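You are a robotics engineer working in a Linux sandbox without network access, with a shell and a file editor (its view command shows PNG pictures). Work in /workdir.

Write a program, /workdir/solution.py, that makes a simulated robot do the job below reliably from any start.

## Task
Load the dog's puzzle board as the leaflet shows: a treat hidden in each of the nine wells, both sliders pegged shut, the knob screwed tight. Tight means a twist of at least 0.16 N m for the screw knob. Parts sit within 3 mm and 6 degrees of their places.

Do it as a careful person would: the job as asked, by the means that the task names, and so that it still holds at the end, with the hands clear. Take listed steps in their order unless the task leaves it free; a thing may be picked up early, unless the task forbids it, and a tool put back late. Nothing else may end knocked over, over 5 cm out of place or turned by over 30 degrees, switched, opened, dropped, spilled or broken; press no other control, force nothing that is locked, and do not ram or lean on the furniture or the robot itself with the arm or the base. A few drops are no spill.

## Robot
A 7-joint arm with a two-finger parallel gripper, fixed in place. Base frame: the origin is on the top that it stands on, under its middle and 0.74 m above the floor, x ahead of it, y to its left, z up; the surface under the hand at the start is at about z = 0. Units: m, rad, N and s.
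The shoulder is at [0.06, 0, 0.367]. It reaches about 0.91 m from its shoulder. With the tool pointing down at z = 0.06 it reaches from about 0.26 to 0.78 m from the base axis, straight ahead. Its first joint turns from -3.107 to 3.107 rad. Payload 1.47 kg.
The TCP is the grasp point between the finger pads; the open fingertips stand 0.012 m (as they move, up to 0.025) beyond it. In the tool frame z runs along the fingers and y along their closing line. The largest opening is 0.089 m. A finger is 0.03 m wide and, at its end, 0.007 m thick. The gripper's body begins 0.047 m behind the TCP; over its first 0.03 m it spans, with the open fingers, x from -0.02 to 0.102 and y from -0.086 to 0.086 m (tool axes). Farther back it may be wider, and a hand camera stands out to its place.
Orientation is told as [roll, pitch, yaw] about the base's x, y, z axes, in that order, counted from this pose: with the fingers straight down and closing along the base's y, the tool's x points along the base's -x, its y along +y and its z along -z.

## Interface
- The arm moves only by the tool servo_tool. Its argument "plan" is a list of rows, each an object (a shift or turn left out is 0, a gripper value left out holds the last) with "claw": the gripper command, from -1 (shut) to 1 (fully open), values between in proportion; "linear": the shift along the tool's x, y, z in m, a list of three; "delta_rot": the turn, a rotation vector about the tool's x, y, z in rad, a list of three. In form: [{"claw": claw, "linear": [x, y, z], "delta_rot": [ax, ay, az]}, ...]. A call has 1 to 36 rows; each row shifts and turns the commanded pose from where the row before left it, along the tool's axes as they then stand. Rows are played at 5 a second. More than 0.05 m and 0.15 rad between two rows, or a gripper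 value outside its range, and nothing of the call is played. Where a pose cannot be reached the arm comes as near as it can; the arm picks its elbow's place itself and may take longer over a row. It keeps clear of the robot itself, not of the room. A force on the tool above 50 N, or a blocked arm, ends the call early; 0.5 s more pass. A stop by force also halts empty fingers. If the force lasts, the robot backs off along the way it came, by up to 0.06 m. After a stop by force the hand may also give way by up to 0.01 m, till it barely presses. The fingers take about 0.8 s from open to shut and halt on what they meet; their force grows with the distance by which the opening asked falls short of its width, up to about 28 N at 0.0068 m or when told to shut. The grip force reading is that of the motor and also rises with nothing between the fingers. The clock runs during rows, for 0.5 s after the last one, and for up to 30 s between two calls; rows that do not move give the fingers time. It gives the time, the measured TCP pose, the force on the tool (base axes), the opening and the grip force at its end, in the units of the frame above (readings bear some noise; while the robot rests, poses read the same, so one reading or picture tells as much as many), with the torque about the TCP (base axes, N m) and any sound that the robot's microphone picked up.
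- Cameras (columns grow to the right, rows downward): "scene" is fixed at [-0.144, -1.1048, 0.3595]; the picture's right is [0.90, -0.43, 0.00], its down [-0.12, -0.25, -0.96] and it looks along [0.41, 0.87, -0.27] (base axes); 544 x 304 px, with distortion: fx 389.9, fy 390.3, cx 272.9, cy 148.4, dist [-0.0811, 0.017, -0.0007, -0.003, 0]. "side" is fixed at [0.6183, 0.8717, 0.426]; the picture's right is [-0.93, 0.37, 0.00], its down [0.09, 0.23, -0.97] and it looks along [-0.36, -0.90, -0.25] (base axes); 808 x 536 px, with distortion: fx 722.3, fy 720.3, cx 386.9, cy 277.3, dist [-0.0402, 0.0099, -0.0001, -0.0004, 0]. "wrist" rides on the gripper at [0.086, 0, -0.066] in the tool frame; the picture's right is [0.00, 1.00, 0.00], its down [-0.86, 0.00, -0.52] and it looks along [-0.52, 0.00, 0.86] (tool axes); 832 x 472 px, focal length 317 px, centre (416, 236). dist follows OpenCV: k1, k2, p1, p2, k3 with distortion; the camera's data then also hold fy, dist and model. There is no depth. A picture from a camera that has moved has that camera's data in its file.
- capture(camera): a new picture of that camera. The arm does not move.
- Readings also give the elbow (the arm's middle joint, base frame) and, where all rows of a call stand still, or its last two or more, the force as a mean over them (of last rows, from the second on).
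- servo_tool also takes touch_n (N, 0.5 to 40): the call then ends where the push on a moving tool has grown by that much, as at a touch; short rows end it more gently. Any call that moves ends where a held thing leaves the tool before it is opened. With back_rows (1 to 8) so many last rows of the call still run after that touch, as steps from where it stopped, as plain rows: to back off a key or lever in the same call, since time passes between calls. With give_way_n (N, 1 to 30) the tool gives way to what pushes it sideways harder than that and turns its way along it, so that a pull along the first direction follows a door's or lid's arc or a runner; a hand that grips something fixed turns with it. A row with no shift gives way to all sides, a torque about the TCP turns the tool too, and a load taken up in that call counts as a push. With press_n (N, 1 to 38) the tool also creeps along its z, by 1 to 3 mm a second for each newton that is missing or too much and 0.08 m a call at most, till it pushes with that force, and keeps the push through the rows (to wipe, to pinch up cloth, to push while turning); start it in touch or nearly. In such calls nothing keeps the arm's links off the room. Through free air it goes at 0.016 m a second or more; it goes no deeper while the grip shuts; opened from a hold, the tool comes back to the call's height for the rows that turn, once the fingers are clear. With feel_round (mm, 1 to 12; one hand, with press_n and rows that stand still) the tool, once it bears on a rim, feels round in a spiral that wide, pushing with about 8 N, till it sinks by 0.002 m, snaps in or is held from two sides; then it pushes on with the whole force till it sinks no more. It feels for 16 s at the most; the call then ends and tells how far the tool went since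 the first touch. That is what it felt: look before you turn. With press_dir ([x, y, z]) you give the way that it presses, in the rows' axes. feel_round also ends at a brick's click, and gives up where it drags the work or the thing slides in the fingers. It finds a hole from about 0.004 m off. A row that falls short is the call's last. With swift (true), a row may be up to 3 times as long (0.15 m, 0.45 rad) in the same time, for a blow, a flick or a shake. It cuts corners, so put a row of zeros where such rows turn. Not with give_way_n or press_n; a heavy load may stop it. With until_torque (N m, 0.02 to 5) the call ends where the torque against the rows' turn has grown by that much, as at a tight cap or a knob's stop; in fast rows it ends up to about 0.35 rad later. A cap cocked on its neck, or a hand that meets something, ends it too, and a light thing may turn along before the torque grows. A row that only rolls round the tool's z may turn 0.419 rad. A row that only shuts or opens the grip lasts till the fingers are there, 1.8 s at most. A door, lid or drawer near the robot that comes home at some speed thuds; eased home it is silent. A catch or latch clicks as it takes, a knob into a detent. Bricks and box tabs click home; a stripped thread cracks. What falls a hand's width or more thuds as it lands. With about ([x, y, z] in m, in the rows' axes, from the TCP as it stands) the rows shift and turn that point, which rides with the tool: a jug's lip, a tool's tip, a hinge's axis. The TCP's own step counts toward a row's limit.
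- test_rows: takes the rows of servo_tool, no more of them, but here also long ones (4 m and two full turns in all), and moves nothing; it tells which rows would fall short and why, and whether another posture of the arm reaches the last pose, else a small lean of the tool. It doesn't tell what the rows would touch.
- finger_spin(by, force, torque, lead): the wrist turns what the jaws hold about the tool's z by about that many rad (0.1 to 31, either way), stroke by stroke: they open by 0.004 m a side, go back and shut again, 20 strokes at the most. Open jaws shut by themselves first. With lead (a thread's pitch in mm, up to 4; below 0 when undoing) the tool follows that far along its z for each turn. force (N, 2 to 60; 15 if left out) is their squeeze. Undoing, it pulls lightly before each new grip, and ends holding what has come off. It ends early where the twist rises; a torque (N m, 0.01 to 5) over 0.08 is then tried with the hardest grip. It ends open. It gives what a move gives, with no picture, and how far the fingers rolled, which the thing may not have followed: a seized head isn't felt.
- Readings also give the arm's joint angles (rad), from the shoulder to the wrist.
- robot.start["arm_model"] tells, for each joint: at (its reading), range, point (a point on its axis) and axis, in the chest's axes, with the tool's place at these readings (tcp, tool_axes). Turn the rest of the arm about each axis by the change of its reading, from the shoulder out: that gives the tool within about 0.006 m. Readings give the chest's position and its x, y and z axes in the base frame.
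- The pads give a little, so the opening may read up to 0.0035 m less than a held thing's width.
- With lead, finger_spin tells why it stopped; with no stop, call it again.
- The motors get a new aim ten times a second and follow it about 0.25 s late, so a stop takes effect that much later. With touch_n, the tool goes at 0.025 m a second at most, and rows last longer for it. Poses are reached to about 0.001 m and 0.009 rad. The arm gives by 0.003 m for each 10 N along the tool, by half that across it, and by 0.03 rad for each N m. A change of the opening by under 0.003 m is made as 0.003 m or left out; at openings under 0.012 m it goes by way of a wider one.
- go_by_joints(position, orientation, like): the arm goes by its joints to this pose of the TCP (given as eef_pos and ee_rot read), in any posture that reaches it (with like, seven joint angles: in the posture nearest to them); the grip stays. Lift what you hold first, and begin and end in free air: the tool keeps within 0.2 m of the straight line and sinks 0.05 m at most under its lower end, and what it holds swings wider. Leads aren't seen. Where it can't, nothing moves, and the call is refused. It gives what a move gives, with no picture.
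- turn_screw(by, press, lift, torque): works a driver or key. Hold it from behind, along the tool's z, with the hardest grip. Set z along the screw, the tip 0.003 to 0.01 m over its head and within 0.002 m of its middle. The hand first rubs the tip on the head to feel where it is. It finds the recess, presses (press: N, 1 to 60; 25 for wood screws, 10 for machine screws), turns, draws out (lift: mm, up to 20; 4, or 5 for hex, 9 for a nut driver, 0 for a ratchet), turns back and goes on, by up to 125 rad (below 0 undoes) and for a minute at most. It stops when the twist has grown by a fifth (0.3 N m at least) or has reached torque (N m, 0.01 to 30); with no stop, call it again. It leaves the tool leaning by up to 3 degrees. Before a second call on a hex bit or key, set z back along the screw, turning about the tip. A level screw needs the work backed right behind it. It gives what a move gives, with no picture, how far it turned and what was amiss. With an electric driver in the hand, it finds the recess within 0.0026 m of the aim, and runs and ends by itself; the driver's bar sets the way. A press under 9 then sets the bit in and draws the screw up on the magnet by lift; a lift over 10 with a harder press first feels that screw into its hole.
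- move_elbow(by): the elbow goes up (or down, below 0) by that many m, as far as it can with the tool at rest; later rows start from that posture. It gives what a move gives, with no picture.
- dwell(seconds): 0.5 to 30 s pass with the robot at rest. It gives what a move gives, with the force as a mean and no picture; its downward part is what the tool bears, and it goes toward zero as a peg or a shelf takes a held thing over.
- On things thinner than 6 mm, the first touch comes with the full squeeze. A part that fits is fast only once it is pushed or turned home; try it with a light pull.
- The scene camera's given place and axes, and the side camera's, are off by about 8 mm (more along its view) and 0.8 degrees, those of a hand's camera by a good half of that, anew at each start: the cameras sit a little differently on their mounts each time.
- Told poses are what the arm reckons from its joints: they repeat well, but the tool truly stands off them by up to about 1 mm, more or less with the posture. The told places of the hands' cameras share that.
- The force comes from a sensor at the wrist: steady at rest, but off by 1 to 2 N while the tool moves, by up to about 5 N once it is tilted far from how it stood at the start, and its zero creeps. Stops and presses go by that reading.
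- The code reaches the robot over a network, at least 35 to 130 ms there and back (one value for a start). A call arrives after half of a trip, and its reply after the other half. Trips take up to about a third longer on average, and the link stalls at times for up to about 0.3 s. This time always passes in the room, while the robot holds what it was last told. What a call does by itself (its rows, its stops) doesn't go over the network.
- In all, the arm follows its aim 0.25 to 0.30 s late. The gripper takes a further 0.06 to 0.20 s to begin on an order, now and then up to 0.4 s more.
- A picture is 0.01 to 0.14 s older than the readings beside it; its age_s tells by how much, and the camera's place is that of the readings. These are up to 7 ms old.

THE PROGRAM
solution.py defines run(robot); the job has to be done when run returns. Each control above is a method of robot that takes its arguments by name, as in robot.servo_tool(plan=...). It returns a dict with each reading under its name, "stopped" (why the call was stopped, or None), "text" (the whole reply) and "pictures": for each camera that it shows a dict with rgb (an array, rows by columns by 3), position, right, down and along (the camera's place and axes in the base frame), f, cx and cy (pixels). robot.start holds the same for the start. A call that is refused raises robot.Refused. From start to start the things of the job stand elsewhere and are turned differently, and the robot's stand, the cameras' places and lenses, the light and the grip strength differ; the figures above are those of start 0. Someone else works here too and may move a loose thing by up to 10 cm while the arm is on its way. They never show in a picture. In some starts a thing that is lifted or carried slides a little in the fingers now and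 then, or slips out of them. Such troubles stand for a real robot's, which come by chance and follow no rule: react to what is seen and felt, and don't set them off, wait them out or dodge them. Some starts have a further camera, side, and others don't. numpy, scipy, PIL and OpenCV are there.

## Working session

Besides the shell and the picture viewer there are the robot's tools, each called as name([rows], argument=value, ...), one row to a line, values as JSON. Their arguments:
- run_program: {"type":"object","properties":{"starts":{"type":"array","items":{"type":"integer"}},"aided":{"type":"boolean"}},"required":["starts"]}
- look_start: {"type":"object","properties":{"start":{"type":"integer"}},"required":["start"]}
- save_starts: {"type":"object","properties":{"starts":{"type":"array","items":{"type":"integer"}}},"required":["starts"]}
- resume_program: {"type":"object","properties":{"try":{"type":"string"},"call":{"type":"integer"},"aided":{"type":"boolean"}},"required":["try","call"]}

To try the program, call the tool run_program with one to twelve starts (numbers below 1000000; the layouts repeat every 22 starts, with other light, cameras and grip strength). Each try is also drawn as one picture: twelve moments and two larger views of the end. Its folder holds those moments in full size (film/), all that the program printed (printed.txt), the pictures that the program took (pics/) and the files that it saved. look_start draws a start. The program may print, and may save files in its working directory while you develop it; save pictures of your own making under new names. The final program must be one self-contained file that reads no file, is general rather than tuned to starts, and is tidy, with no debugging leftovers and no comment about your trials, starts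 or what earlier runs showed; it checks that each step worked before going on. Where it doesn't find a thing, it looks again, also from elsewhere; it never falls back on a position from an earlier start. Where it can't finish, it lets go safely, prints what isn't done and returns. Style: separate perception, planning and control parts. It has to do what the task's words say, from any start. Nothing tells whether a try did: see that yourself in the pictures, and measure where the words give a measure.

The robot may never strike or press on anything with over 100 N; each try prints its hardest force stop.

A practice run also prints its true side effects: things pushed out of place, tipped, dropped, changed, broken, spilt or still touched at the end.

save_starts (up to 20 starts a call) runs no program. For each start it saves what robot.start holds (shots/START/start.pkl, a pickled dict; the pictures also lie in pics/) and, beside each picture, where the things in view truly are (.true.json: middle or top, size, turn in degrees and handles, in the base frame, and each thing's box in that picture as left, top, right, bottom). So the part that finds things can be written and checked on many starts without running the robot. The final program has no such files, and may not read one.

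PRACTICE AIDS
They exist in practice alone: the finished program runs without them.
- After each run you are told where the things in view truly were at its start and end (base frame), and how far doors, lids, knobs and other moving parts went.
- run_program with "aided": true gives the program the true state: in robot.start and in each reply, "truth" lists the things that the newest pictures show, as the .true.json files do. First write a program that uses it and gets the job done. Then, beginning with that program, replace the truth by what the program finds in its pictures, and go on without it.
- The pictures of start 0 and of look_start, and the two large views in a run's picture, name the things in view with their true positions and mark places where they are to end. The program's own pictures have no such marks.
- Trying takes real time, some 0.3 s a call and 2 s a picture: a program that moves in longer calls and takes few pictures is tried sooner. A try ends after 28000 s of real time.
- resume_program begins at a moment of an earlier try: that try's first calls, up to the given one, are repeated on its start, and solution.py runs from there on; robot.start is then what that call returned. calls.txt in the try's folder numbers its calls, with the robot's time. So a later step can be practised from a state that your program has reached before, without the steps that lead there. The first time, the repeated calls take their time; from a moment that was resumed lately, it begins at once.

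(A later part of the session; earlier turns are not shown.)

```bash
cd /workdir && cat src/a_math.py src/b_models.py
```

```text
"""Loads the dog's treat puzzle in the order that its leaflet shows.

Parts of this file: geometry, models, perception, planning, control, the job.
Poses are 4 x 4 matrices in the base frame; units are m, rad and N.
"""
import contextlib
import itertools
from collections import Counter
from dataclasses import dataclass, replace

import cv2
import numpy as np
from scipy.ndimage import map_coordinates
from scipy.spatial.transform import Rotation


class Setback(Exception):
    """A step went wrong in a way that another attempt may mend."""


# =============================================================================
# Geometry
# =============================================================================

UP = np.array([0.0, 0.0, 1.0])
HEADINGS = np.arange(24) * np.pi / 12


def shift(x=0.0, y=0.0, z=0.0):
    pose = np.eye(4)
    pose[:3, 3] = x, y, z
    return pose


def turn(x=0.0, y=0.0, z=0.0):
    pose = np.eye(4)
    pose[:3, :3] = cv2.Rodrigues(np.array([x, y, z], float))[0]
    return pose


def flat_pose(x, y, z, yaw):
    return shift(x, y, z) @ turn(z=yaw)


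def motion(x):
    """A pose from three shifts and a rotation vector."""
    return shift(*x[:3]) @ turn(*x[3:])


def inverse(pose):
    out = np.eye(4)
    out[:3, :3] = pose[:3, :3].T
    out[:3, 3] = -pose[:3, :3].T @ pose[:3, 3]
    return out


def apply(pose, points):
    return np.asarray(points) @ pose[:3, :3].T + pose[:3, 3]


def rotvec(pose):
    return Rotation.from_matrix(pose[:3, :3]).as_rotvec()


def yaw_of(pose):
    return float(np.arctan2(pose[1, 0], pose[0, 0]))


def levelled(pose, z=0.0):
    return flat_pose(pose[0, 3], pose[1, 3], z, yaw_of(pose))


def tilt_of(pose):
    """The angle between the pose's z axis and straight up."""
    return float(np.arccos(np.clip(pose[2, 2], -1, 1)))


def wrap(angle, period=2 * np.pi):
    return (angle + period / 2) % period - period / 2


def norm(vector):
    return float(np.linalg.norm(vector))


def unit(vectors):
    return vectors / (np.linalg.norm(vectors, axis=-1, keepdims=True) + 1e-9)


def gap(a, b):
    """The level distance between two poses."""
    return norm(a[:2, 3] - b[:2, 3])


def ring(radius, z, count=36):
    angles = np.arange(count) * 2 * np.pi / count
    return np.c_[radius * np.cos(angles), radius * np.sin(angles), np.full(count, z)]


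def lathe(*profile):
    """The corners of a convex turned body, from (radius, z) pairs."""
    return np.vstack([ring(radius, z) for radius, z in profile])


def cuboid(xs, ys, zs):
    return np.array(list(itertools.product(xs, ys, zs)), float)


def bevelled_box(half_x, half_y, height, bevel):
    """The corners of a box that stands on z = 0 and has its edges broken."""
    cuts = bevel * (1 - np.eye(3))
    return np.vstack([cuboid((cx - half_x, half_x - cx), (cy - half_y, half_y - cy), (cz, height - cz))
                      for cx, cy, cz in cuts])


def box_distance(points, low, high):
    """Signed distance from points to a box with its edges along the axes."""
    out = np.maximum(np.asarray(low) - points, points - np.asarray(high))
    return np.linalg.norm(np.maximum(out, 0), axis=-1) + np.minimum(out.max(axis=-1), 0)


def robust_fit(residuals, start, scale, spread, rounds=4):
    """Gauss-Newton with Cauchy weights; spread is each unknown's prior deviation from zero."""
    x, spread = np.array(start, float), np.asarray(spread, float)
    for _ in range(rounds):
        r = residuals(x)
        jac = np.stack([(residuals(x + 1e-5 * e) - r) / 1e-5 for e in np.eye(len(x))], axis=1)
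        weight = 1 / (1 + (r / scale) ** 2)
        normal = jac.T @ (jac * weight[:, None]) + np.diag(spread ** -2)
        x -= np.linalg.solve(normal, jac.T @ (weight * r) + x / spread ** 2)
    return x


# =============================================================================
# Models: the robot's hand, the board and the parts
# =============================================================================

WORK_AREA = ((-0.35, 1.0), (-0.95, 0.95))
CAMERA_MOUNT = shift(0.0863, 0, -0.0665) @ turn(y=-0.5433) @ turn(z=np.pi / 2)
FULL_OPENING = 0.0889


def tip_reach(opening):
    """How far the fingertips stand beyond the TCP: the fingers swing on 55 mm links."""
    return float(np.sqrt(0.055 ** 2 - (0.0355 - (FULL_OPENING - opening) / 2) ** 2) - 0.030)


def finger_hulls(opening):
    """The fingers as the camera sees them, as convex bodies in the tool frame."""
    inner, tip, hulls = opening / 2, tip_reach(opening), []
    for s in (-1, 1):
        def slab(half_x, near, far, front, back):
            return cuboid((-half_x, half_x), (s * (inner + near), s * (inner + far)), (tip - front, tip - back))

        hulls += [slab(0.015, 0, 0.007, 0.0005, 0.045), slab(0.015, 0.005, 0.0105, 0.014, 0.055),
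                  np.vstack([slab(0.02, 0.004, 0.018, 0.034, 0.065),
                             cuboid((-0.015, 0.015), (s * 0.02, s * (inner + 0.046)), (tip - 0.075,))])]
    return hulls


BOARD_HALF = (0.160, 0.105)
BOARD_TOP = 0.037
WOOD_COLOUR = np.array([1.22, 1.0, 0.735])
MIDDLE_WELLS = ((-0.036, -0.004), (0.036, -0.004))
CUP_SEATS = ((-0.064, 0.066), (0.0, 0.066), (0.064, 0.066))
POCKETS = ((-0.045, -0.068), (0.045, -0.068))
CHANNELS = (-0.126, 0.126)
CHANNEL_ENDS = (-0.0569, 0.0529)
CHANNEL_FLOOR, POCKET_FLOOR, CUP_FLOOR = 0.027, 0.029, 0.026
RAIL_TOP = 0.0398
POST = (0.0, -0.004)
POST_TOP = 0.062
THREAD_LENGTH, THREAD_PITCH = 0.0075, 0.00125
WELL_RADIUS = 0.0143

LEAFLET_HALF_WIDTH, LEAFLET_LENGTH, LEAFLET_LEAN = 0.210, 0.302, 0.52


@dataclass
class Prism:
    """An obstacle: a box along its pose's z axis, its upright edges rounded by corner."""
    pose: np.ndarray
    half_x: float
    half_y: float
    bottom: float
    top: float
    corner: float = 0.0

    def distance(self, points):
        local = (points - self.pose[:3, 3]) @ self.pose[:3, :3]
        dx = np.abs(local[..., 0]) - self.half_x + self.corner
        dy = np.abs(local[..., 1]) - self.half_y + self.corner
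        side = np.hypot(np.maximum(dx, 0), np.maximum(dy, 0)) + np.minimum(np.maximum(dx, dy), 0) - self.corner
        dz = np.maximum(self.bottom - local[..., 2], local[..., 2] - self.top)
        return np.hypot(np.maximum(side, 0), np.maximum(dz, 0)) + np.minimum(np.maximum(side, dz), 0)

    def at(self, pose):
        return Prism(pose @ self.pose, self.half_x, self.half_y, self.bottom, self.top, self.corner)

    def corners(self):
        if self.corner:
            return apply(self.pose, lathe((self.half_x, self.bottom), (self.half_x, self.top)))
        return apply(self.pose, cuboid((-self.half_x, self.half_x), (-self.half_y, self.half_y), (self.bottom, self.top)))


def cylinder(radius, bottom, top, x=0.0, y=0.0):
    return Prism(shift(x, y), radius, radius, bottom, top, radius)


SHOULDER = np.array([0.06, 0.0, 0.367])
TABLE = Prism(np.eye(4), 3.0, 3.0, -1.0, 0.0)
ROBOT_PLATE = Prism(shift(-0.02, 0.045), 0.155, 0.176, 0.066, 0.099)
ROBOT_FOOT = cylinder(0.12, 0.0, 0.07)
ROBOT_COLUMN = cylinder(0.065, 0.10, 0.30, *SHOULDER[:2])
BOARD_SLAB = Prism(np.eye(4), *BOARD_HALF, 0.0, BOARD_TOP)
RAILS = [Prism(shift(x + side * 0.022, 0.032), 0.006, 0.026, BOARD_TOP, RAIL_TOP) for x in CHANNELS for side in (-1, 1)]
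BOARD_BODY = [BOARD_SLAB, cylinder(0.004, BOARD_TOP, POST_TOP, *POST)] + RAILS
LEAFLET_BODY = Prism(turn(x=-LEAFLET_LEAN) @ shift(y=0.04), LEAFLET_HALF_WIDTH + 0.008, 0.046, -0.01, LEAFLET_LENGTH + 0.008)


@dataclass(eq=False)
class Kind:
    """A sort of part. Its frame has the origin under its middle as it stands upright."""
    name: str
    hulls: list
    bodies: list
    period: float  # the turn about z after which it looks the same; 0 for a round part
    widths: tuple  # what the jaws close on: one value if that is round, else along y and along x
    tips: float  # the height of the fingertips in a grip
    lowest_tip: float  # no corner of a leaning finger may go lower
    pinches: tuple  # where else it may be held, as (along the jaws' width, height)
    steady: float  # the tilt from which it surely drops back upright
    bore: float = 0.0
    base: tuple = ()  # for a part with a handle: the width of the rest, and where that may be held

    @property
    def corners(self):
        return np.vstack(self.hulls)

    @property
    def height(self):
        return self.corners[:, 2].max()

    def at(self, pose):
        return [apply(pose, hull) for hull in self.hulls]


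def upright_box(half_x, half_y, height):
    return Prism(np.eye(4), half_x, half_y, 0.0, height)


TREAT = Kind("treat", [bevelled_box(0.008, 0.008, 0.016, 0.0017)], [upright_box(0.008, 0.008, 0.016)],
             np.pi / 2, (0.016, 0.016), 0.0085, 0.002, ((0, 0.009), (0, 0.012), (0, 0.0135)), 0.3)
SLIDER = Kind("slider", [bevelled_box(0.0205, 0.0205, 0.0085, 0.0009), lathe((0.008, 0.0085), (0.008, 0.030), (0.007, 0.031))],
              [upright_box(0.0205, 0.0205, 0.0085), cylinder(0.008, 0.0, 0.031)], np.pi / 2, (0.016,), 0.016, 0.0155,
              ((0, 0.021), (0, 0.026)), 0.7, base=(0.041, ((-0.013, 0.004), (0, 0.004), (0.013, 0.004))))
PEG = Kind("peg", [lathe((0.0068, 0.0), (0.0079, 0.0011), (0.0079, 0.049), (0.007, 0.050))],
           [cylinder(0.0079, 0.0, 0.050)], 0.0, (0.0158,), 0.036, 0.035, ((0, 0.025), (0, 0.034), (0, 0.043)), 0.03)
BAR = Kind("bar", [bevelled_box(0.055, 0.018, 0.012, 0.0012)], [upright_box(0.055, 0.018, 0.012)],
           np.pi, (0.036, None), 0.004, 0.0025, tuple((x, 0.007) for x in (0, -0.03, 0.03, -0.047, 0.047)), 0.5, 0.0047)
KNOB = Kind("knob", [lathe((0.0147, 0.0055), (0.0147, 0.0153)), lathe((0.008, 0.0), (0.008, 0.0055))],
            [cylinder(0.0147, 0.0, 0.0153)], 0.0, (0.0294,), 0.0055, 0.003, ((0, 0.0105),), 0.25)
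BLOCK = Kind("block", [bevelled_box(0.0305, 0.0175, 0.026, 0.0012)], [upright_box(0.0305, 0.0175, 0.026)],
             np.pi, (0.035, 0.061), 0.012, 0.0105, ((0, 0.006), (0, 0.013), (0, 0.020)), 0.5)
CUP = Kind("cup", [lathe((0.020, 0.0), (0.0219, 0.0019), (0.0219, 0.024), (0.019, 0.028)),
                   lathe((0.008, 0.028), (0.008, 0.048))],
           [cylinder(0.0219, 0.0, 0.028), cylinder(0.008, 0.0, 0.048)], 0.0, (0.016,), 0.032, 0.030,
           ((0, 0.039), (0, 0.044)), 0.55, base=(0.0438, ((0, 0.008), (0, 0.013), (0, 0.019))))
KINDS = (CUP, BLOCK, BAR, SLIDER, PEG, KNOB, TREAT)
TRAY_FLOOR = 0.004


@dataclass(eq=False)
class Thing:
    """A loose part, with the view that last showed it and the number of failed attempts to take it."""
    kind: Kind
    pose: np.ndarray
    seen_in: object = None
    misses: int = 0
    stray: bool = False  # it doesn't simply stand on the table, so one view can't place it
    sightings: int = 1


@dataclass(eq=False)
class Seat:
    """A part's place, in the board's frame. It goes in at the height rim and comes to rest at floor."""
    name: str
    kind: Kind
    x: float
    y: float
    rim: float
    floor: float
    keyed: bool = False  # the part has to be turned as the board is
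    slide: float = 0.0  # how far along y from its place the part goes in

    def home(self):
        return shift(self.x, self.y, self.floor)

    def entry(self, z):
        return shift(self.x, self.y + self.slide, z)

    def turns(self):
        """The indices into HEADINGS by which the part may be turned in its place."""
        return range(0, len(HEADINGS), int(round(self.kind.period / HEADINGS[1])) if self.keyed else 1)


SEATS = (
    [Seat("treat under a slider", TREAT, x, 0.030, CHANNEL_FLOOR, 0.008) for x in CHANNELS]
    + [Seat("treat under the bar", TREAT, x, y, BOARD_TOP, 0.018) for x, y in MIDDLE_WELLS]
    + [Seat("treat under a block", TREAT, x, y, POCKET_FLOOR, 0.010) for x, y in POCKETS]
    + [Seat("treat under a cup", TREAT, x, y, CUP_FLOOR, 0.021) for x, y in CUP_SEATS]
    + [Seat("slider", SLIDER, x, 0.0314, BOARD_TOP, CHANNEL_FLOOR, True, -0.057) for x in CHANNELS]
    + [Seat("peg", PEG, x, -0.003, CHANNEL_FLOOR, 0.011) for x in CHANNELS]
    + [Seat("bar", BAR, *POST, POST_TOP, BOARD_TOP, True), Seat("knob", KNOB, *POST, POST_TOP, 0.049)]
    + [Seat("block", BLOCK, x, y, BOARD_TOP, POCKET_FLOOR, True) for x, y in POCKETS]
    + [Seat("cup", CUP, x, y, BOARD_TOP, CUP_FLOOR) for x, y in CUP_SEATS])
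KNOB_SEAT = next(seat for seat in SEATS if seat.kind is KNOB)

RECESSES = ([cylinder(WELL_RADIUS, seat.floor, 1, seat.x, seat.y) for seat in SEATS if seat.kind is TREAT]
            + [cylinder(0.0223, CUP_FLOOR, 1, x, y) for x, y in CUP_SEATS]
            + [Prism(shift(x, y), 0.0309, 0.0179, POCKET_FLOOR, 1) for x, y in POCKETS]
            + [Prism(shift(x, np.mean(CHANNEL_ENDS)), 0.0209, np.ptp(CHANNEL_ENDS) / 2, CHANNEL_FLOOR, 1) for x in CHANNELS])


@dataclass
class CarvedBoard:
    """The board's slab as an obstacle, with its recesses left free."""
    pose: np.ndarray
    top: float = BOARD_TOP

    def distance(self, points):
        local = apply(inverse(self.pose), points)
        return np.max([BOARD_SLAB.distance(local)] + [-recess.distance(local) for recess in RECESSES], axis=0)
```

```bash
cd /workdir && cat src/h_control.py && sed -n 1,330p src/i_job.py
```

```text
# =============================================================================
# Control: the arm, the jaws and the hand's camera
# =============================================================================

class Arm:
    """Turns poses into the robot's rows and keeps its latest readings."""

    def __init__(self, robot):
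        self.robot = robot
        self.joints = Joints(robot.start)
        self.calibration = None
        self.bias = np.zeros(3)
        self.read(robot.start)

    def read(self, reply):
        self.reply = reply
        self.tool = shift(*(reply["eef_pos"] + self.bias))
        self.tool[:3, :3] = Rotation.from_euler("xyz", reply["ee_rot"]).as_matrix() @ np.diag([-1.0, 1.0, -1.0])
        self.opening = reply["opening"]
        self.force = np.array(reply["contact_force"], float)
        self.stopped = reply["stopped"]

    def rows(self, poses):
        steps = [inverse(a) @ b for a, b in zip([self.tool] + poses, poses)]
        return [{"linear": step[:3, 3].tolist(), "delta_rot": rotvec(step).tolist()} for step in steps]

    def can_follow(self, poses):
        stride = int(np.ceil(len(poses) / 36))
        return "every row is in reach" in self.robot.test_rows(plan=self.rows(poses[::-stride][::-1]))["text"]

    def follow(self, poses, opening=None, **options):
        """Plays the poses as rows. Tells whether the tool got to the last one unhindered."""
        poses = [pose for a, b in zip([self.tool] + poses, poses) for pose in straight(a, b, 0.047, 0.143, even_shares)]
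        for first in range(0, len(poses), 36):
            part = poses[first:first + 36]
            plan = self.rows(part)
            if opening is not None:
                plan[0]["claw"] = float(np.clip(2 * opening / FULL_OPENING - 1, -1, 1))
            self.read(self.robot.servo_tool(plan=plan, **options))
            error = inverse(part[-1]) @ self.tool
            if self.stopped or norm(error[:3, 3]) > 0.007 or norm(rotvec(error)) > 0.03:
                return False
        return True

    def line(self, goal, step=0.04, **options):
        return self.follow(straight(self.tool, goal, step), **options)

    def settle(self, goal):
        """Goes to a nearby pose and takes out what the joints' play leaves over."""
        self.line(goal, 0.02)
        for _ in range(2):
            if gap(goal, self.tool) > 0.0005:
                self.follow([goal])

    def jaws(self, opening):
        self.follow([self.tool], opening)

    def twist(self, poses, torque):
        """Turns what the jaws hold. Tells whether the torque rose by that much."""
        self.follow(poses, touch_n=15, until_torque=torque)
        return "torque grew" in (self.stopped or "")

    def go_by_joints(self, goal, like):
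        angles = Rotation.from_matrix(goal[:3, :3] @ np.diag([-1.0, 1.0, -1.0])).as_euler("xyz")
        self.read(self.robot.go_by_joints(position=goal[:3, 3].tolist(), orientation=angles.tolist(), like=list(like)))

    def centre_elbow(self):
        """Swings the elbow back from the side that it has drifted to, while the tool stays where it is."""
        place, last = self.tool, np.inf
        while not self.stopped:
            angles = np.array(self.reply["joint angles"])
            off = ELBOW_SWING - angles[2]
            if not 0.22 < abs(off) < last - 0.03:
                return
            likes = (self.joints.swung(angles, np.clip(off, -most, most)) for most in (0.8, 0.4, 0.2, 0.1))
            like, last = next((like for like in likes if like is not None), None), abs(off)
            if like is None:
                return
            with contextlib.suppress(self.robot.Refused):
                self.go_by_joints(place, like.tolist())

    def contorted(self):
        return abs(self.reply["joint angles"][2] - ELBOW_SWING) > 1.0

    def change_posture(self, goal):
        """Goes to the goal by the joints, ending with the elbow up and the last joint near its middle."""
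        self.go_by_joints(goal, [polar(goal[:3, 3])[1], -0.3, 0.0, 2.2, 0.0, 1.0, -float(swivel(goal))])

    def look(self):
        """A picture of the hand's camera; the camera's pose is the steadier reading of the tool's, too."""
        reply = self.robot.capture(camera="wrist")
        self.opening = reply.get("opening", self.opening)
        view = View(reply["pictures"]["wrist"], self.opening, self.calibration)
        self.bias = view.tool[:3, 3] - self.reply["eef_pos"]
        self.tool = view.tool
        return view


# =============================================================================
# Control: moving and looking with the scene in mind
# =============================================================================

HIGH = 0.40


@dataclass(eq=False)
class Load:
    """The part in the hand, its pose in the tool's frame, the jaws' opening on it and the failures with it."""
    kind: Kind
    held: np.ndarray
    opening: float
    misses: int = 0


class Mover:
    """Gets the hand about without touching anything, and keeps the scene up to date."""

    def __init__(self, robot):
        self.arm = Arm(robot)
        self.scene = Scene()
        self.load = self.lost = None
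        self.vain_searches = 0

    def balls(self, opening=None):
        balls = [hand_balls(self.arm.opening)] + ([] if opening is None else [hand_balls(opening)])
        return np.vstack(balls + ([load_balls(self.load.kind, self.load.held)] if self.load else []))

    def room_at(self, poses):
        return clearances(np.array(poses), self.balls(), self.scene.obstacles()).min()

    def travel(self, goal, opening=None):
        """Goes to a pose by a clear way. Tells whether there was one."""
        arm = self.arm
        self.ease_posture()
        ways = itertools.islice(routes(arm.tool, goal, self.balls(opening), self.scene.obstacles()), 0, 16, 2)
        way = next(filter(arm.can_follow, ways), None)
        for leg in legs(way) if way else ():
            arrived = arm.follow(leg, opening)
            self.check_load()
            if not arrived:
                raise Setback(f"the arm stopped on its way ({arm.stopped})")
            self.ease_posture()
        return way is not None

    def ease_posture(self):
        if self.room_at([self.arm.tool]) > 0.006:
            self.arm.centre_elbow()
            self.check_load()

    def check_load(self):
        if self.load and (self.arm.opening < self.load.opening - 0.006 or "left the tool" in (self.arm.stopped or "")):
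            kind, self.load = self.load.kind, None
            self.lose(kind, apply(self.arm.tool, (0, 0, 0.02)))
            raise Setback(f"the {kind.name} slipped out of the fingers")

    def lose(self, kind, place):
        """Notes a part that lies in an unknown way about there, to be looked for before anything else."""
        self.scene.last_seen[kind] = place * (1, 1, 0)
        self.lost = kind

    def stand_off(self):
        """Goes high up, and there takes the arm's easiest posture."""
        arm = self.arm
        radius, azimuth = polar(arm.tool[:3, 3])
        goals = [hand_pose(from_polar(np.clip(radius, 0.36, 0.42), azimuth + more, 0.34), azimuth + more, 0.2)
                 for more in (0, 0.3, -0.3, 0.6, -0.6)]
        goals = [goal for goal in goals if self.room_at([goal]) > 0.08]
        goal = next(filter(self.travel, goals), None)
        if goal is None and goals:
            goal = goals[0]
            rise = straight(arm.tool, raised(arm.tool, max(0.0, 0.3 - arm.tool[2, 3])))
            if self.room_at(rise) > 0:
                arm.follow(rise, touch_n=8)
        if goal is not None and self.room_at(straight(arm.tool, goal)) > 0.06:
            arm.change_posture(goal)
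            self.check_load()

    def observe(self):
        """Takes a picture and learns from it. Gives the picture and the board as that has it."""
        view = self.arm.look()
        self.check_load()
        if not view.calibrated:
            return view, find_board(view, self.scene.board)
        hidden = np.zeros(view.shape, bool)
        if self.load:
            held = fit_held(view, self.load.kind, self.load.held)
            self.load.held = self.load.held if held is None else held
            hidden = view.silhouette(self.load.kind.at(view.tool @ self.load.held), 6)
        board = self.scene.track_board(view, hidden)
        self.scene.notice(view, hidden)
        return view, board

    def look_at(self, target, distance, swivelled=None, lean=None):
        """Observes a place, if that can be done, with the hand about so swivelled and leaning."""
        def wish(pose):
            turning = 0.3 * abs(swivel(pose) - swivel(self.arm.tool)) if swivelled is None else 3 * abs(swivel(pose) - swivelled)
            return turning + (0 if lean is None else 6 * abs(hand_angles(pose)[1] - lean))

        opening = None if self.load else FULL_OPENING
        for pose in viewpoints(np.asarray(target, float), distance, self.balls(opening), self.scene.obstacles(), wish)[:4]:
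            if self.travel(pose, opening):
                return self.observe()
        return None, None

    def search_board(self):
        """Looks down from high up, first at the start and then from farther along the table."""
        arm = self.arm
        radius, azimuth = polar(arm.tool[:3, 3])
        radius = np.clip(radius, 0.40, 0.48)
        arm.line(raised(arm.tool, max(0.0, HIGH - arm.tool[2, 3])), opening=FULL_OPENING)
        arm.change_posture(hand_pose(from_polar(radius, azimuth, HIGH), azimuth, 0.3))
        views, left = [], [azimuth + 0.4 * k for k in (1, -1, 2, -2, 3, -3, 4, -4)]
        while True:
            views.append(arm.look())
            board = find_board(views[-1])
            if board is not None:
                return levelled(board), views
            table = find_table(views)[0]
            inward = [a for a in left if abs(a) < 2.4 and polygon_distance(from_polar(radius, a, 0)[None, :2], table) < -0.12]
            if not inward:
                raise Setback("the board isn't in sight")
            left.remove(inward[0])
            self.travel(hand_pose(from_polar(radius, inward[0], HIGH), inward[0], 0.3))

    def overview(self):
        """High views of the board and of the table beyond both its ends."""
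        spots = [apply(self.scene.board, (x, 0.06, 0)) for x in (-0.27, 0.02, 0.33)]
        spots.sort(key=lambda spot: polar(spot)[1])
        if norm(spots[0] - self.arm.tool[:3, 3]) > norm(spots[-1] - self.arm.tool[:3, 3]):
            spots.reverse()
        views = []
        for radius, azimuth in map(polar, spots):
            lean = float(np.interp(radius, (0.25, 0.55), (0.2, 0.5)))
            if self.travel(hand_pose(from_polar(np.clip(radius + 0.06, 0.40, 0.60), azimuth, HIGH), azimuth, lean)):
                views.append(self.arm.look())
        return views

    def survey(self):
        """Finds the board, the room's fixtures, the camera's calibration and the loose parts."""
        arm, scene = self.arm, self.scene
        scene.board, first = self.search_board()
        scene.map_room(first)
        seen = [(view, find_board(view, scene.board)) for view in self.overview()]
        scene.board = next((levelled(board) for _, board in seen[::-1] if board is not None), scene.board)
        scene.map_room(first + [view for view, _ in seen])
        for swivelled, distance in ((-1.7, 0.23), (0.0, 0.20), (1.7, 0.23)):
            seen.append(self.look_at(apply(scene.board, (0, 0.03, BOARD_TOP)), distance, swivelled, 0.0))
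        sightings = [(view, board) for view, board in seen if board is not None]
        if len(sightings) < 4:
            raise Setback("the board wasn't seen from enough sides")
        calibration, board, errors = calibrate(sightings)
        print('calibrated', calibration.mount[:3, 3] * 1e3, calibration.gains, errors * 1e3)  #DBG
        if errors.max() > 0.0035:
            raise Setback("the board didn't stay in one place")
        arm.calibration, scene.board = calibration, board
        for view in first:
            view.correct(calibration)
        for view in (view for view, _ in seen if view is not None):
            view.correct(calibration)
            scene.notice(view, view.fingers)
        for side in (1, -1):
            places = [t.pose[:3, 3] for t in scene.loose if side * apply(inverse(board), t.pose[:3, 3])[0] > 0]
            if places:
                self.look_at(np.mean(places, axis=0), 0.3, lean=0.0)
        print('loose', [len(scene.parts(k)) for k in KINDS])  #DBG

    def refind_board(self):
        """Looks for a board that isn't where it was, from higher up and from several sides."""
        for distance, swivelled in ((0.3, None), (0.38, 0.0), (0.38, 1.2), (0.38, -1.2)):
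            if self.look_at(self.scene.board[:3, 3], distance, swivelled)[1] is not None:
                return
        raise Setback("the board isn't in sight")

    def search(self, kind):
        """Looks for one more part of a kind: first where one went missing, then all over the table."""
        scene = self.scene
        origin, known, tried = scene.last_seen.get(kind, scene.board[:3, 3]), list(scene.loose), []
        spots = sorted((p for p in scene.table_points(0.2, 0.0) if 0.15 < polar(p)[0] < 0.9), key=lambda p: norm(p - origin))
        for spot, swivelled in [(origin, None), (origin, 1.2), (origin, -1.2)] + [(spot, None) for spot in spots]:
            view, board = self.look_at(spot, 0.28, swivelled)
            if view is None:
                continue
            for seat in [seat for seat in SEATS if seat.kind is kind and kind is not KNOB and seat not in scene.filled]:
                if scene.seated(view, board, seat) is not None if seat.slide else scene.shows_filled(view, board, seat):
                    scene.filled.append(seat)
                    return
            known = [thing for thing in scene.loose if thing in known or thing.kind is not kind]
            places = [thing.pose[:3, 3] for thing in scene.parts(kind) if thing not in known]
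            places += sorted((place for _, place in scene.unexplained(view, kind, scene.loose)), key=lambda p: norm(p - origin))
            for place in places:
                if all(norm(place - other) > 0.025 for other in tried):
                    tried.append(place)
                    if self.examine(kind, place, known):
                        return
            if any(thing not in known for thing in scene.parts(kind)):
                return
        self.vain_searches += 1
        raise Setback(f"no {kind.name} is in sight")

    def examine(self, kind, place, known):
        """Looks at a place from several sides to learn how the part there lies. Tells whether one does."""
        scene, sights, masks = self.scene, [], []
        start = np.copysign(1.4, swivel(self.arm.tool))
        for distance, swivelled in itertools.product((0.19, 0.26), (start, 0.0, -start)):
            view, _ = self.look_at(place, distance, swivelled, -0.1)
            found = [] if view is None else [p for p in scene.unexplained(view, kind, known) if norm(p[1] - place) < 0.04]
            if found:
                masks.append(min(found, key=lambda patch: norm(patch[1] - place))[0])
                sights.append((view, (scene.explained(view, known) | other_colours(view, kind)) & ~masks[-1]))
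            elif view is not None and not masks and distance > 0.2:
                return False
            if len(sights) == 3:
                break
        if len(sights) < 2 or np.ptp([view.eye for view, _ in sights], axis=0).max() < 0.05:
            return False
        pose = fit_stray(kind, sights, masks, [TABLE, CarvedBoard(scene.board)])
        if pose is None:
            return False
        scene.loose = [t for t in scene.loose if t in known or gap(t.pose, pose) > 0.04]
        stands = tilt_of(pose) == 0 and pose[2, 3] < 0.002 + TRAY_FLOOR * (kind is TREAT)
        scene.loose.append(Thing(kind, pose, sights[-1][0], stray=not stands))
        return True

    def views_of(self, seat):
        """Pictures of a seat, each with the board as it has it: one from here, then more from other sides."""
        yield self.observe()
        for swivelled, lean in ((0.0, 0.3), (1.3, 0.1), (-1.3, 0.1), (0.0, -0.3)):
            yield self.look_at(apply(self.scene.board, (seat.x, seat.y, BOARD_TOP)), 0.2, swivelled, lean)

    def confirm(self, seat):
        return any(self.scene.shows_filled(view, board, seat) for view, board in self.views_of(seat))


# =============================================================================
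# Control: taking and putting
# =============================================================================

TWIST = 0.22  # N m: a margin over the 0.16 that counts as tight
STROKES = 60  # at most; 24 whole ones take the knob down its thread


class Handler(Mover):
    def hover(self, grips):
        """Brings the open hand over the first of these grips that the arm gets to. Gives that grip, or None."""
        return next((grip for grip in grips[:6] if self.travel(grip.tool(HOVER), grip.width + JAW_PLAY)), None)

    def take(self, grips):
        """Takes a loose thing by one of these grips. Tells whether there was a way to one."""
        grip = self.hover(grips)
        if grip is None:
            return False
        thing = grip.thing
        self.sight(thing)
        if not grip.has_room(self.scene.obstacles(thing, carved=True)):
            raise Setback(f"something is in the way at the {thing.kind.name}")
        self.close_on(grip)
        if thing.stray and not self.ease_out(grip):
            self.back_off(grip, f"the {thing.kind.name} doesn't come free")
        self.scene.loose.remove(thing)
        self.arm.line(shift(*(grip.back * HOVER)) @ self.arm.tool, 0.02)
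        self.check_load()
        return True

    def sight(self, thing):
        """Measures the thing under the hand anew."""
        expected, name = thing.pose, thing.kind.name
        view, _ = self.observe()
        if thing.seen_in is not view:
            for swivelled, lean in ((0.8, 0.3), (-0.8, -0.2)):
                view, _ = self.look_at(expected[:3, 3], 0.2, swivelled, lean)
                if thing.seen_in is view or thing not in self.scene.loose:
                    break
            thing.misses += 1
            if thing in self.scene.loose and thing.seen_in is not view:
                self.scene.forget(thing)
            raise Setback(f"the {name} wasn't seen where it had been")
        print('  take', thing.pose[:3, 3], 'off', round(gap(expected, thing.pose) * 1e3, 1), round(np.degrees(norm(rotvec(inverse(expected) @ thing.pose)))), 'swivel/lean', round(swivel(view.tool), 2), round(hand_angles(view.tool)[1], 2), self.arm.reply['joint angles'])  #DBG
        if gap(expected, thing.pose) > 0.006 or norm(rotvec(inverse(expected) @ thing.pose)) > 0.2:
            raise Setback(f"the {name} lies otherwise than it seemed")

    def close_on(self, grip):
        """Comes down on a thing from above its grip and shuts the jaws on it."""
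        arm, kind = self.arm, grip.thing.kind
        arm.line(grip.tool(kind.height - kind.tips + 0.008), 0.02)
        arm.line(grip.tool(), 0.003, touch_n=6)
        if (arm.tool - grip.tool())[:3, 3] @ grip.back > 0.003:
            self.back_off(grip, f"the fingers met something at the {kind.name}")
        arm.jaws(0.0)
        offset = (inverse(arm.tool) @ grip.tool())[:3, 3]
        print('  gripped', arm.opening, arm.reply['grip_force'], offset * 1e3)  #DBG
        if not -0.0055 < arm.opening - grip.width < 0.002:
            self.back_off(grip, f"the jaws didn't close on the {kind.name}")
        self.load = Load(kind, shift(offset[0], 0, offset[2]) @ inverse(squared(kind, grip.pose)), arm.opening)

    def ease_out(self, grip):
        """Draws a gripped thing gently out of where it lies. Tells whether it came; if not, it is back there."""
        start = self.arm.tool
        if self.arm.line(shift(*(grip.back * 0.012)) @ start, 0.003, touch_n=8):
            return True
        self.arm.line(start, 0.003, touch_n=8)
        return False

    def back_off(self, grip, reason):
        self.load = None
        grip.thing.misses += 1
        self.arm.jaws(grip.width + JAW_PLAY)
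        self.arm.line(shift(*(grip.back * HOVER)) @ self.arm.tool, 0.02)
        raise Setback(reason)

    def let_go(self, back=UP):
        arm = self.arm
        opening, self.load = self.load.opening + 0.010, None
        arm.jaws(opening)
        arm.line(shift(*(unit(back + 0.3 * UP) * (HOVER + 0.005))) @ arm.tool, 0.02)

    def set_down(self):
        """Sets the load down on a free spot of the table, as upright as the grip allows."""
        arm, scene, load = self.arm, self.scene, self.load
        tool, points = standing_pose(load.kind, load.held), scene.bare_points(0.075)
        places = resting_places(points, tool, arm.tool, self.balls(), scene.obstacles()) if len(points) else []
        place = next((place for place in places[:6] if self.travel(raised(place, 0.03))), None)
        if place is None:
            raise Setback(f"no way to set the {load.kind.name} down")
        self.observe()
        arm.line(raised(place, 0.012), 0.02)
        arm.line(raised(place, -0.008), 0.002, touch_n=3)
```

```bash
cd /workdir && sed -n 331,660p src/i_job.py; cat tools/devtail.py
```

```text
        self.check_load()
        pose = arm.tool @ load.held
        print('  set down', pose[:3, 3], round(np.degrees(tilt_of(pose))), 'lean', hand_angles(arm.tool)[1], (arm.tool - place)[2, 3] * 1e3)  #DBG
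        self.let_go(-arm.tool[:3, 2])
        if tilt_of(pose) < 0.1:
            scene.loose.append(Thing(load.kind, levelled(pose)))
        else:
            self.lose(load.kind, pose[:3, 3])

    def aim_at(self, seat, load):
        """Hovers over the seat and measures the board and the load. Gives the part's pose over the seat, at z = 0."""
        scene, board, refound = self.scene, self.scene.board, False
        height = shift(z=max(seat.rim, RAIL_TOP) + 0.014)
        for _ in range(5):
            yaw = best_turn(seat, board, load.held, load.opening, scene.obstacles())
            if yaw is None or not self.travel(board @ seat.entry(0) @ turn(z=yaw) @ height @ inverse(load.held)):
                raise Setback(f"no way to the place of the {seat.name}")
            view, board = self.observe()
            if board is None and not refound:
                self.refind_board()
                board, refound = scene.board, True
                continue
            board = scene.board if board is None else board
            print('  aim', board[:3, 3], round(np.degrees(yaw_of(board)), 2), 'swivel', round(swivel(view.tool), 2), self.arm.reply['joint angles'])  #DBG
            entry = board @ seat.entry(0) @ turn(z=yaw)
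            error = inverse(entry @ height) @ view.tool @ load.held
            if norm(error[:3, 3]) < 0.007 and norm(rotvec(error)) < 0.06:
                return board, entry
        raise Setback(f"the {seat.name} won't come over its place")

    def put(self, seat):
        """Brings the load into its seat and lets go of it there."""
        arm, load = self.arm, self.load
        board, entry = self.aim_at(seat, load)
        if seat.kind is TREAT:
            grip = inverse(board @ seat.entry(0)) @ entry @ inverse(load.held)
            goal = entry @ shift(z=release_height(seat, board, grip, load.opening)) @ inverse(load.held)
            arm.settle(raised(goal, 0.006))
            arm.line(goal, 0.003, touch_n=4)
            self.check_load()
            print('  down', (arm.tool - goal)[:3, 3] * 1e3, bool(arm.stopped))  #DBG
            if arm.tool[2, 3] > goal[2, 3] + 0.003:
                self.withdraw("the treat met the rim of its well")
        else:
            self.insert(seat, entry)
        if seat.slide:
            self.slide_shut(seat, board)
        if seat.kind is KNOB:
            self.start_thread()
        self.let_go()

    def withdraw(self, reason):
        self.arm.line(raised(self.arm.tool, 0.035), 0.004, touch_n=15)
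        self.check_load()
        raise Setback(reason)

    def insert(self, seat, entry):
        """Lowers the load to the bottom of its seat; where it meets the rim, tries again a little to the side."""
        arm, grip = self.arm, inverse(self.load.held)
        bottom = seat.floor + (THREAD_LENGTH if seat.kind is KNOB else 0.0)
        for probe in probes(seat):
            over, goal = (entry @ probe @ shift(z=z) @ grip for z in (seat.rim + 0.003, bottom))
            arm.settle(over)
            if self.push_home(goal, seat.rim - bottom):
                return
            if not arm.line(raised(arm.tool, over[2, 3] - arm.tool[2, 3]), 0.002, touch_n=12):
                break
        self.withdraw(f"the {seat.name} didn't go in")

    def push_home(self, goal, depth):
        """Goes down to the goal, so far under a rim. A part that is past the rim and rubs is pushed on harder."""
        arm, aim = self.arm, goal
        for step, force in ((0.002, 6), (0.001, 9), (0.001, 11), (0.001, 11), (0.001, 11)):
            arm.line(raised(aim, -0.001), step, touch_n=force)
            self.check_load()
            print('  down', (arm.tool - goal)[:3, 3] * 1e3, bool(arm.stopped), arm.force)  #DBG
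            left = arm.tool[2, 3] - goal[2, 3]
            if left < 0.0016 or force > 6 and left > depth - 0.003:
                break
            aim = raised(arm.tool, -left)
        return left < 0.0016

    def slide_shut(self, seat, board):
        """Runs a slider along its channel, just off the floor, to its place under the rails."""
        arm, along = self.arm, board[:3, 1]

        def left():
            return (board @ seat.home() - arm.tool @ self.load.held)[:3, 3] @ along

        floor = arm.tool[2, 3]
        for lift in (0.0006, 0.0006, 0.0, 0.001, 0.0006, 0.0):
            begin = raised(arm.tool, floor + lift - arm.tool[2, 3])
            arm.follow(straight(begin, shift(*(along * left())) @ begin, 0.004), touch_n=8)
            self.check_load()
            print('  slide', round(left() * 1e3, 1), arm.force, bool(arm.stopped))  #DBG
            if abs(left()) < (0.002 if arm.stopped else 0.001):
                return
        arm.line(shift(*(along * (left() + seat.slide))) @ arm.tool, 0.004, touch_n=12)
        self.withdraw("the slider didn't run shut")

    def start_thread(self):
        """Turns the knob under a light press until a light pull shows that its thread has caught."""
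        arm = self.arm
        first = arm.tool
        for press in (0.0007, 0.0012, 0.0017):
            arm.twist(stroke(first, press), TWIST)
            self.check_load()
            seated = arm.tool
            arm.line(raised(seated, 0.004), 0.0005, touch_n=4)
            print('  thread', (seated - first)[:3, 3] * 1e3, (arm.tool - seated)[:3, 3] * 1e3, arm.stopped and arm.stopped[:70])  #DBG
            if arm.stopped and arm.tool[2, 3] < seated[2, 3] + 0.0025:
                arm.follow([seated])
                return
            arm.line(raised(first, 0.002), 0.002)
            arm.line(first, 0.001, touch_n=5)
        self.withdraw("the knob's thread didn't catch")

    def screw_down(self):
        """Turns the knob stroke by stroke until it bears the twist. Tells whether it does; None if it isn't there."""
        arm, width = self.arm, KNOB.widths[0]
        grip = raised(grip_pose(KNOB, 0.0) @ shift(z=-tip_reach(width)), 0.001)
        _, entry = self.aim_at(KNOB_SEAT, Load(KNOB, inverse(grip), width))
        start = entry @ shift(z=KNOB_SEAT.floor) @ grip
        arm.jaws(width + JAW_PLAY)
        arm.line(raised(start, 0.018), 0.01)
        tight = None
        if arm.line(start, 0.003, touch_n=6):
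            tight = self.make_strokes(start, width)
        arm.line(raised(arm.tool, HOVER), 0.02)
        return tight

    def make_strokes(self, start, width):
        """The knob is tight once it has stopped one stroke and, in a new grip, a slow turn right at its beginning."""
        arm, resisted = self.arm, False
        for _ in range(STROKES):
            arm.line(start)
            arm.centre_elbow()
            arm.settle(start)
            arm.jaws(0.0)
            if abs(arm.opening - width) > 0.004:
                arm.jaws(width + JAW_PLAY)
                return None
            gripped = arm.tool
            poses = [gripped @ turn(z=0.01 * k) for k in range(1, 16)] if resisted else stroke(gripped, 0.0003)
            again, resisted = resisted, arm.twist(poses, TWIST)
            print('  stroke', (gripped - start)[:3, 3] * 1e3, (arm.tool - start)[:3, 3] * 1e3, round(rotvec(inverse(gripped) @ arm.tool)[2], 3), arm.force, arm.reply['wrist_torque'], arm.reply['joint angles'], arm.stopped and arm.stopped[:50])  #DBG
            arm.jaws(width + JAW_PLAY)
            if resisted and again:
                return True
        return False


# =============================================================================
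# The job
# =============================================================================

ATTEMPTS = 16  # for each step
VAIN_SEARCHES = 3  # of the whole table, in all


class Job(Handler):
    def __init__(self, robot):
        super().__init__(robot)
        self.shut, self.trims, self.tight = [], Counter(), False
        self.misplaced = None  # after the last look: the locked parts that aren't in their places

    def grips(self, kind, plan):
        """The grips that plan finds on the loose things of a kind; things and grips that have failed come later."""
        found = []
        for thing in self.scene.parts(kind):
            grips = plan(thing)
            first = thing.misses % max(len(grips), 1)
            found += (grips[first:] + grips[:first])[:4]
        return sorted(found, key=lambda g: g.cost + 2 * g.thing.misses + 3 * (g.thing.sightings < 2) - 10 * g.thing.stray)

    def fetch(self, seat):
        """Takes a part for a seat. One that can't go there in one grip is set down on the table instead."""
        scene, kind = self.scene, seat.kind
        strays = [thing for thing in scene.parts(kind) if thing.stray]

        def direct(thing):
            usable = tilt_of(thing.pose) < 0.1 and (thing.stray or not strays)
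            return grips_for(thing, seat, scene.board, scene.obstacles(thing)) if usable else []

        def by_table(thing):
            return regrips_for(thing, scene.obstacles(thing, carved=True)) if thing.stray or not strays else []

        if not self.take(self.grips(kind, direct)):
            if not self.take(self.grips(kind, by_table)):
                self.make_way(min(strays or scene.parts(kind), key=lambda thing: thing.misses))
            self.set_down()

    def make_way(self, thing):
        """For a thing that no grip gets at: first takes a new look at it, the next time takes a neighbour away."""
        scene = self.scene
        thing.misses += 1
        neighbours = sorted((t for t in scene.loose if t is not thing and gap(t.pose, thing.pose) < 0.11),
                            key=lambda t: gap(t.pose, thing.pose))
        for other in neighbours[:3] if thing.misses % 2 == 0 else ():
            if self.take(regrips_for(other, scene.obstacles(other, carved=True))):
                return
        self.stand_off()
        self.look_at(thing.pose[:3, 3], 0.24)
        raise Setback(f"no way to a {thing.kind.name}")

    def fill(self, seat):
        """One attempt to fill a seat, or a step toward that."""
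        scene = self.scene
        if self.load and (self.load.misses > 1 or self.load.kind is not seat.kind):
            self.set_down()
        if self.lost or not (self.load or scene.parts(seat.kind)):
            kind, self.lost = self.lost or seat.kind, None
            return self.search(kind)
        if not self.load:
            self.fetch(seat)
        if not self.load:
            return
        self.load.misses += 1
        self.put(seat)
        scene.filled.append(seat)
        if seat is not KNOB_SEAT and not seat.slide:
            self.check(seat)

    def trim(self, seat):
        """Sees whether a slider is right at its place; one that has stayed short is run on by its handle."""
        scene = self.scene
        sightings = ((board, scene.seated(view, board, seat)) for view, board in self.views_of(seat))
        board, pose = next((sighting for sighting in sightings if sighting[1] is not None), (None, None))
        allowed = min(0.0015 + 0.0005 * self.trims[seat], 0.0025)
        if pose is not None and abs((inverse(board @ seat.home()) @ pose)[1, 3]) < allowed:
            return self.shut.append(seat)
        self.strike_off(seat)
        grip = None if pose is None else self.hover(grips_for(Thing(SLIDER, pose), seat, board, scene.obstacles()))
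        if grip is None:
            raise Setback("the slider isn't in its place")
        self.trims[seat] += 1
        self.close_on(grip)
        self.slide_shut(seat, board)
        self.let_go()
        scene.filled.append(seat)
        self.lost = None

    def tighten(self):
        tight = self.screw_down()
        if tight is None:
            self.strike_off(KNOB_SEAT)
        if not tight:
            raise Setback("the knob didn't get tight")
        self.check(KNOB_SEAT)
        self.tight = True

    def check(self, seat):
        if not self.confirm(seat):
            self.strike_off(seat)
            raise Setback(f"the {seat.name} isn't in its place")

    def strike_off(self, seat):
        self.scene.filled.remove(seat)
        self.lose(seat.kind, apply(self.scene.board, (seat.x, seat.y, 0)))

    def inspect(self):
        """Looks the loaded board over. A cover or a peg that isn't in its place is struck off, to be put in anew."""
        scene = self.scene
        doubtful = [seat for seat in scene.filled if seat.kind is not TREAT]
        for swivelled in (0.0, 1.5):
            if doubtful:
                view, board = self.look_at(scene.board[:3, 3] + BOARD_TOP * UP, 0.24, swivelled)
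                doubtful = [seat for seat in doubtful if not scene.shows_filled(view, board, seat)]
        for seat in doubtful:
            if seat.kind in (CUP, BLOCK, PEG):
                self.check(seat)
        self.misplaced = [seat for seat in doubtful if seat.kind not in (CUP, BLOCK, PEG) and not self.confirm(seat)]

    def next_step(self):
        """The next step in the leaflet's order, as a method and its arguments."""
        if self.arm.calibration is None:
            return (self.survey,)
        for seat in SEATS:
            if seat not in self.scene.filled:
                return self.fill, seat
            if seat.slide and seat not in self.shut:
                return self.trim, seat
            if seat is KNOB_SEAT and not self.tight:
                return (self.tighten,)
        return (self.inspect,)

    def attempt(self, action, *arguments):
        try:
            action(*arguments)
        except (Setback, self.arm.robot.Refused) as setback:
            print(f"Setback: {setback}.")

    def work(self):
        attempts = Counter()
        while self.misplaced is None:
            step = self.next_step()
            attempts[step] += 1
            if attempts[step] > ATTEMPTS or self.vain_searches > VAIN_SEARCHES:
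                return
            print(step[0].__name__, *[(s.name, s.x) for s in step[1:]])  #DBG
            self.attempt(*step)
            self.attempt(self.ease_posture)
            if self.arm.contorted():
                self.attempt(self.stand_off)

    def clear_off(self):
        """Lets go of what is held and takes the hand away."""
        for _ in range(3):
            if self.load:
                self.attempt(self.set_down)
        self.attempt(self.stand_off)

    def undone(self):
        names = [seat.name for seat in SEATS if seat not in self.scene.filled or seat in (self.misplaced or ())]
        return names + ["tightening the knob"] * (not self.tight) + ["the last look"] * (self.misplaced is None)


def run(robot):
    job = Job(robot)
    job.work()
    job.clear_off()
    print(f"Not done: {', '.join(job.undone())}." if job.undone() else "Done: the board is loaded.")


# ---- development only ----
import pickle as _pickle, time as _time, traceback as _tb, os as _os, builtins as _b
np.set_printoptions(suppress=True, linewidth=200, precision=3)
_run = run
_LOG, _JOB, _STATES, _RESUME, _HOOK = [], [], {}, [], []
_look = Arm.look
def _logged_look(self):
    v = _look(self)
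    c = self.calibration
    _LOG.append(dict(told=v.told, fix=c and (c.mount, c.gains), opening=self.opening, focal=v.focal, jpg=cv2.imencode('.png', v.rgb)[1], clock=self.reply['clock'], call=self.robot.n, truth=self.robot.truth,
                     board=getattr(_JOB[0].scene, 'board', None) if _JOB else None, state=_state()))
    return v
Arm.look = _logged_look
def _state():
    if not _JOB: return None
    j = _JOB[0]; s = j.scene; c = j.arm.calibration
    return dict(shut=[SEATS.index(x) for x in j.shut], tight=j.tight, lost=j.lost and KINDS.index(j.lost) + 1, fix=c and (c.mount, c.gains), bias=j.arm.bias, board=s.board, leaflet=s.leaflet, wall=s.wall and s.wall.pose, table=s.table, filled=[SEATS.index(x) for x in s.filled],
                loose=[(KINDS.index(t.kind), t.pose, t.misses, t.stray, t.sightings) for t in s.loose], last={KINDS.index(k): p for k, p in s.last_seen.items()},
                load=j.load and (KINDS.index(j.load.kind), j.load.held, j.load.opening), over=[(v.rgb, v.told, v.focal, v.opening) for v in s.overviews])
def _restore(j, d):
    s = j.scene; j.arm.calibration = Calibration(*d['fix']); j.arm.bias = d['bias']; j.arm.read(j.arm.reply)
    s.board, s.leaflet, s.table = d['board'], d['leaflet'], d['table']
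    s.wall = None if d['wall'] is None else Prism(d['wall'], 3.0, 0.5, 0.0, 2.0)
    s.filled = [SEATS[i] for i in d['filled']]; s.loose = [Thing(KINDS[k], p, None, *m) for k, p, *m in d['loose']]
    s.last_seen = {KINDS[k]: p for k, p in d['last'].items()}
    j.shut = [SEATS[i] for i in d.get('shut', [k for k in d['filled'] if k in (9, 10)])]
    j.tight = d.get('tight', len(d['filled']) > 15); j.lost = d['lost'] and KINDS[d['lost'] - 1]
    j.load = d['load'] and Load(KINDS[d['load'][0]], *d['load'][1:])
    s.overviews = [View(dict(rgb=r, right=T[:3, 0], down=T[:3, 1], along=T[:3, 2], position=T[:3, 3], f=f[0], cx=416., cy=236.), o, j.arm.calibration) for r, T, f, o in d['over']]
_init = Job.__init__
def _logged_init(self, robot):
    _init(self, robot); _JOB.append(self)
    if robot.start['clock'] > 0:
        here = np.array(robot.start['eef_pos'])
        for r in _RESUME:
            S = _pickle.load(open(f'/workdir/runs/{r}/states.pkl', 'rb'))
            hit = [d for d in S.values() if abs(d['clock'] - robot.start['clock']) < 0.3 and norm(d['eef'] - here) < 0.002]
            if hit: _restore(self, hit[-1]); break
        else: raise RuntimeError('no state to resume')
Job.__init__ = _logged_init
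class _Spy:
    def __init__(s, r):
        s.r = r; s.start = r.start; s.Refused = r.Refused; s.n = 0; s.f = open('trace.txt', 'w'); s.truth = None; s.last = r.start
    def __getattr__(s, name):
        def call(**k):
            if _JOB: _STATES[s.n] = dict(_state(), clock=s.last['clock'], eef=np.array(s.last['eef_pos']))
            for h in _HOOK: h(s, name, k)
            s.n += 1
            try: r = getattr(s.r, name)(**k)
            except s.r.Refused as e:
                s.f.write(f'{s.n} {name} REFUSED {e}\n'); s.f.flush(); raise
            s.truth = r.get('truth')
            if 'eef_pos' in r: s.last = r
            a = {x: (len(y) if x == 'plan' else y) for x, y in k.items() if x != 'press_dir'}
            if 'plan' in k and 'claw' in k['plan'][0]: a['claw'] = round(k['plan'][0]['claw'], 2)
            t = ' | '.join(l for l in r['text'].split('\n') if not l.startswith(('chest', 'elbow', 'joints allow')))
            s.f.write(f"{s.n} {name} {a} -> {'pic %d %s' % (len(_LOG), r.get('opening')) if name == 'capture' else t}\n"); s.f.flush()
            return r
        return call
if _os.path.exists('/workdir/dev.py'): exec(open('/workdir/dev.py').read())
def run(robot):
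    spy = _Spy(robot); t0 = _time.time(); c0 = _time.process_time(); shown = []
    lf = open('log.txt', 'w')
    def p(*a):
        line = f'[{spy.n} p{len(_LOG) - 1}] ' + ' '.join(map(str, a))
        lf.write(line + '\n'); lf.flush(); spy.f.write('### ' + line + '\n')
        if str(a[0]).startswith(('SETBACK', 'Setback', 'Not done', 'Done', 'Stopped')):
            shown.append(1)
            if len(shown) < 9 or 'one' in str(a[0])[:8]: _b.print(line[:110])
    globals()['print'] = p
    try: _run(spy)
    except Exception: _b.print(_tb.format_exc()[-900:])
    finally:
        _pickle.dump(_LOG, open('views.pkl', 'wb')); _pickle.dump(_STATES, open('states.pkl', 'wb'))
        _b.print('real', round(_time.time() - t0), 'cpu', round(_time.process_time() - c0))
```

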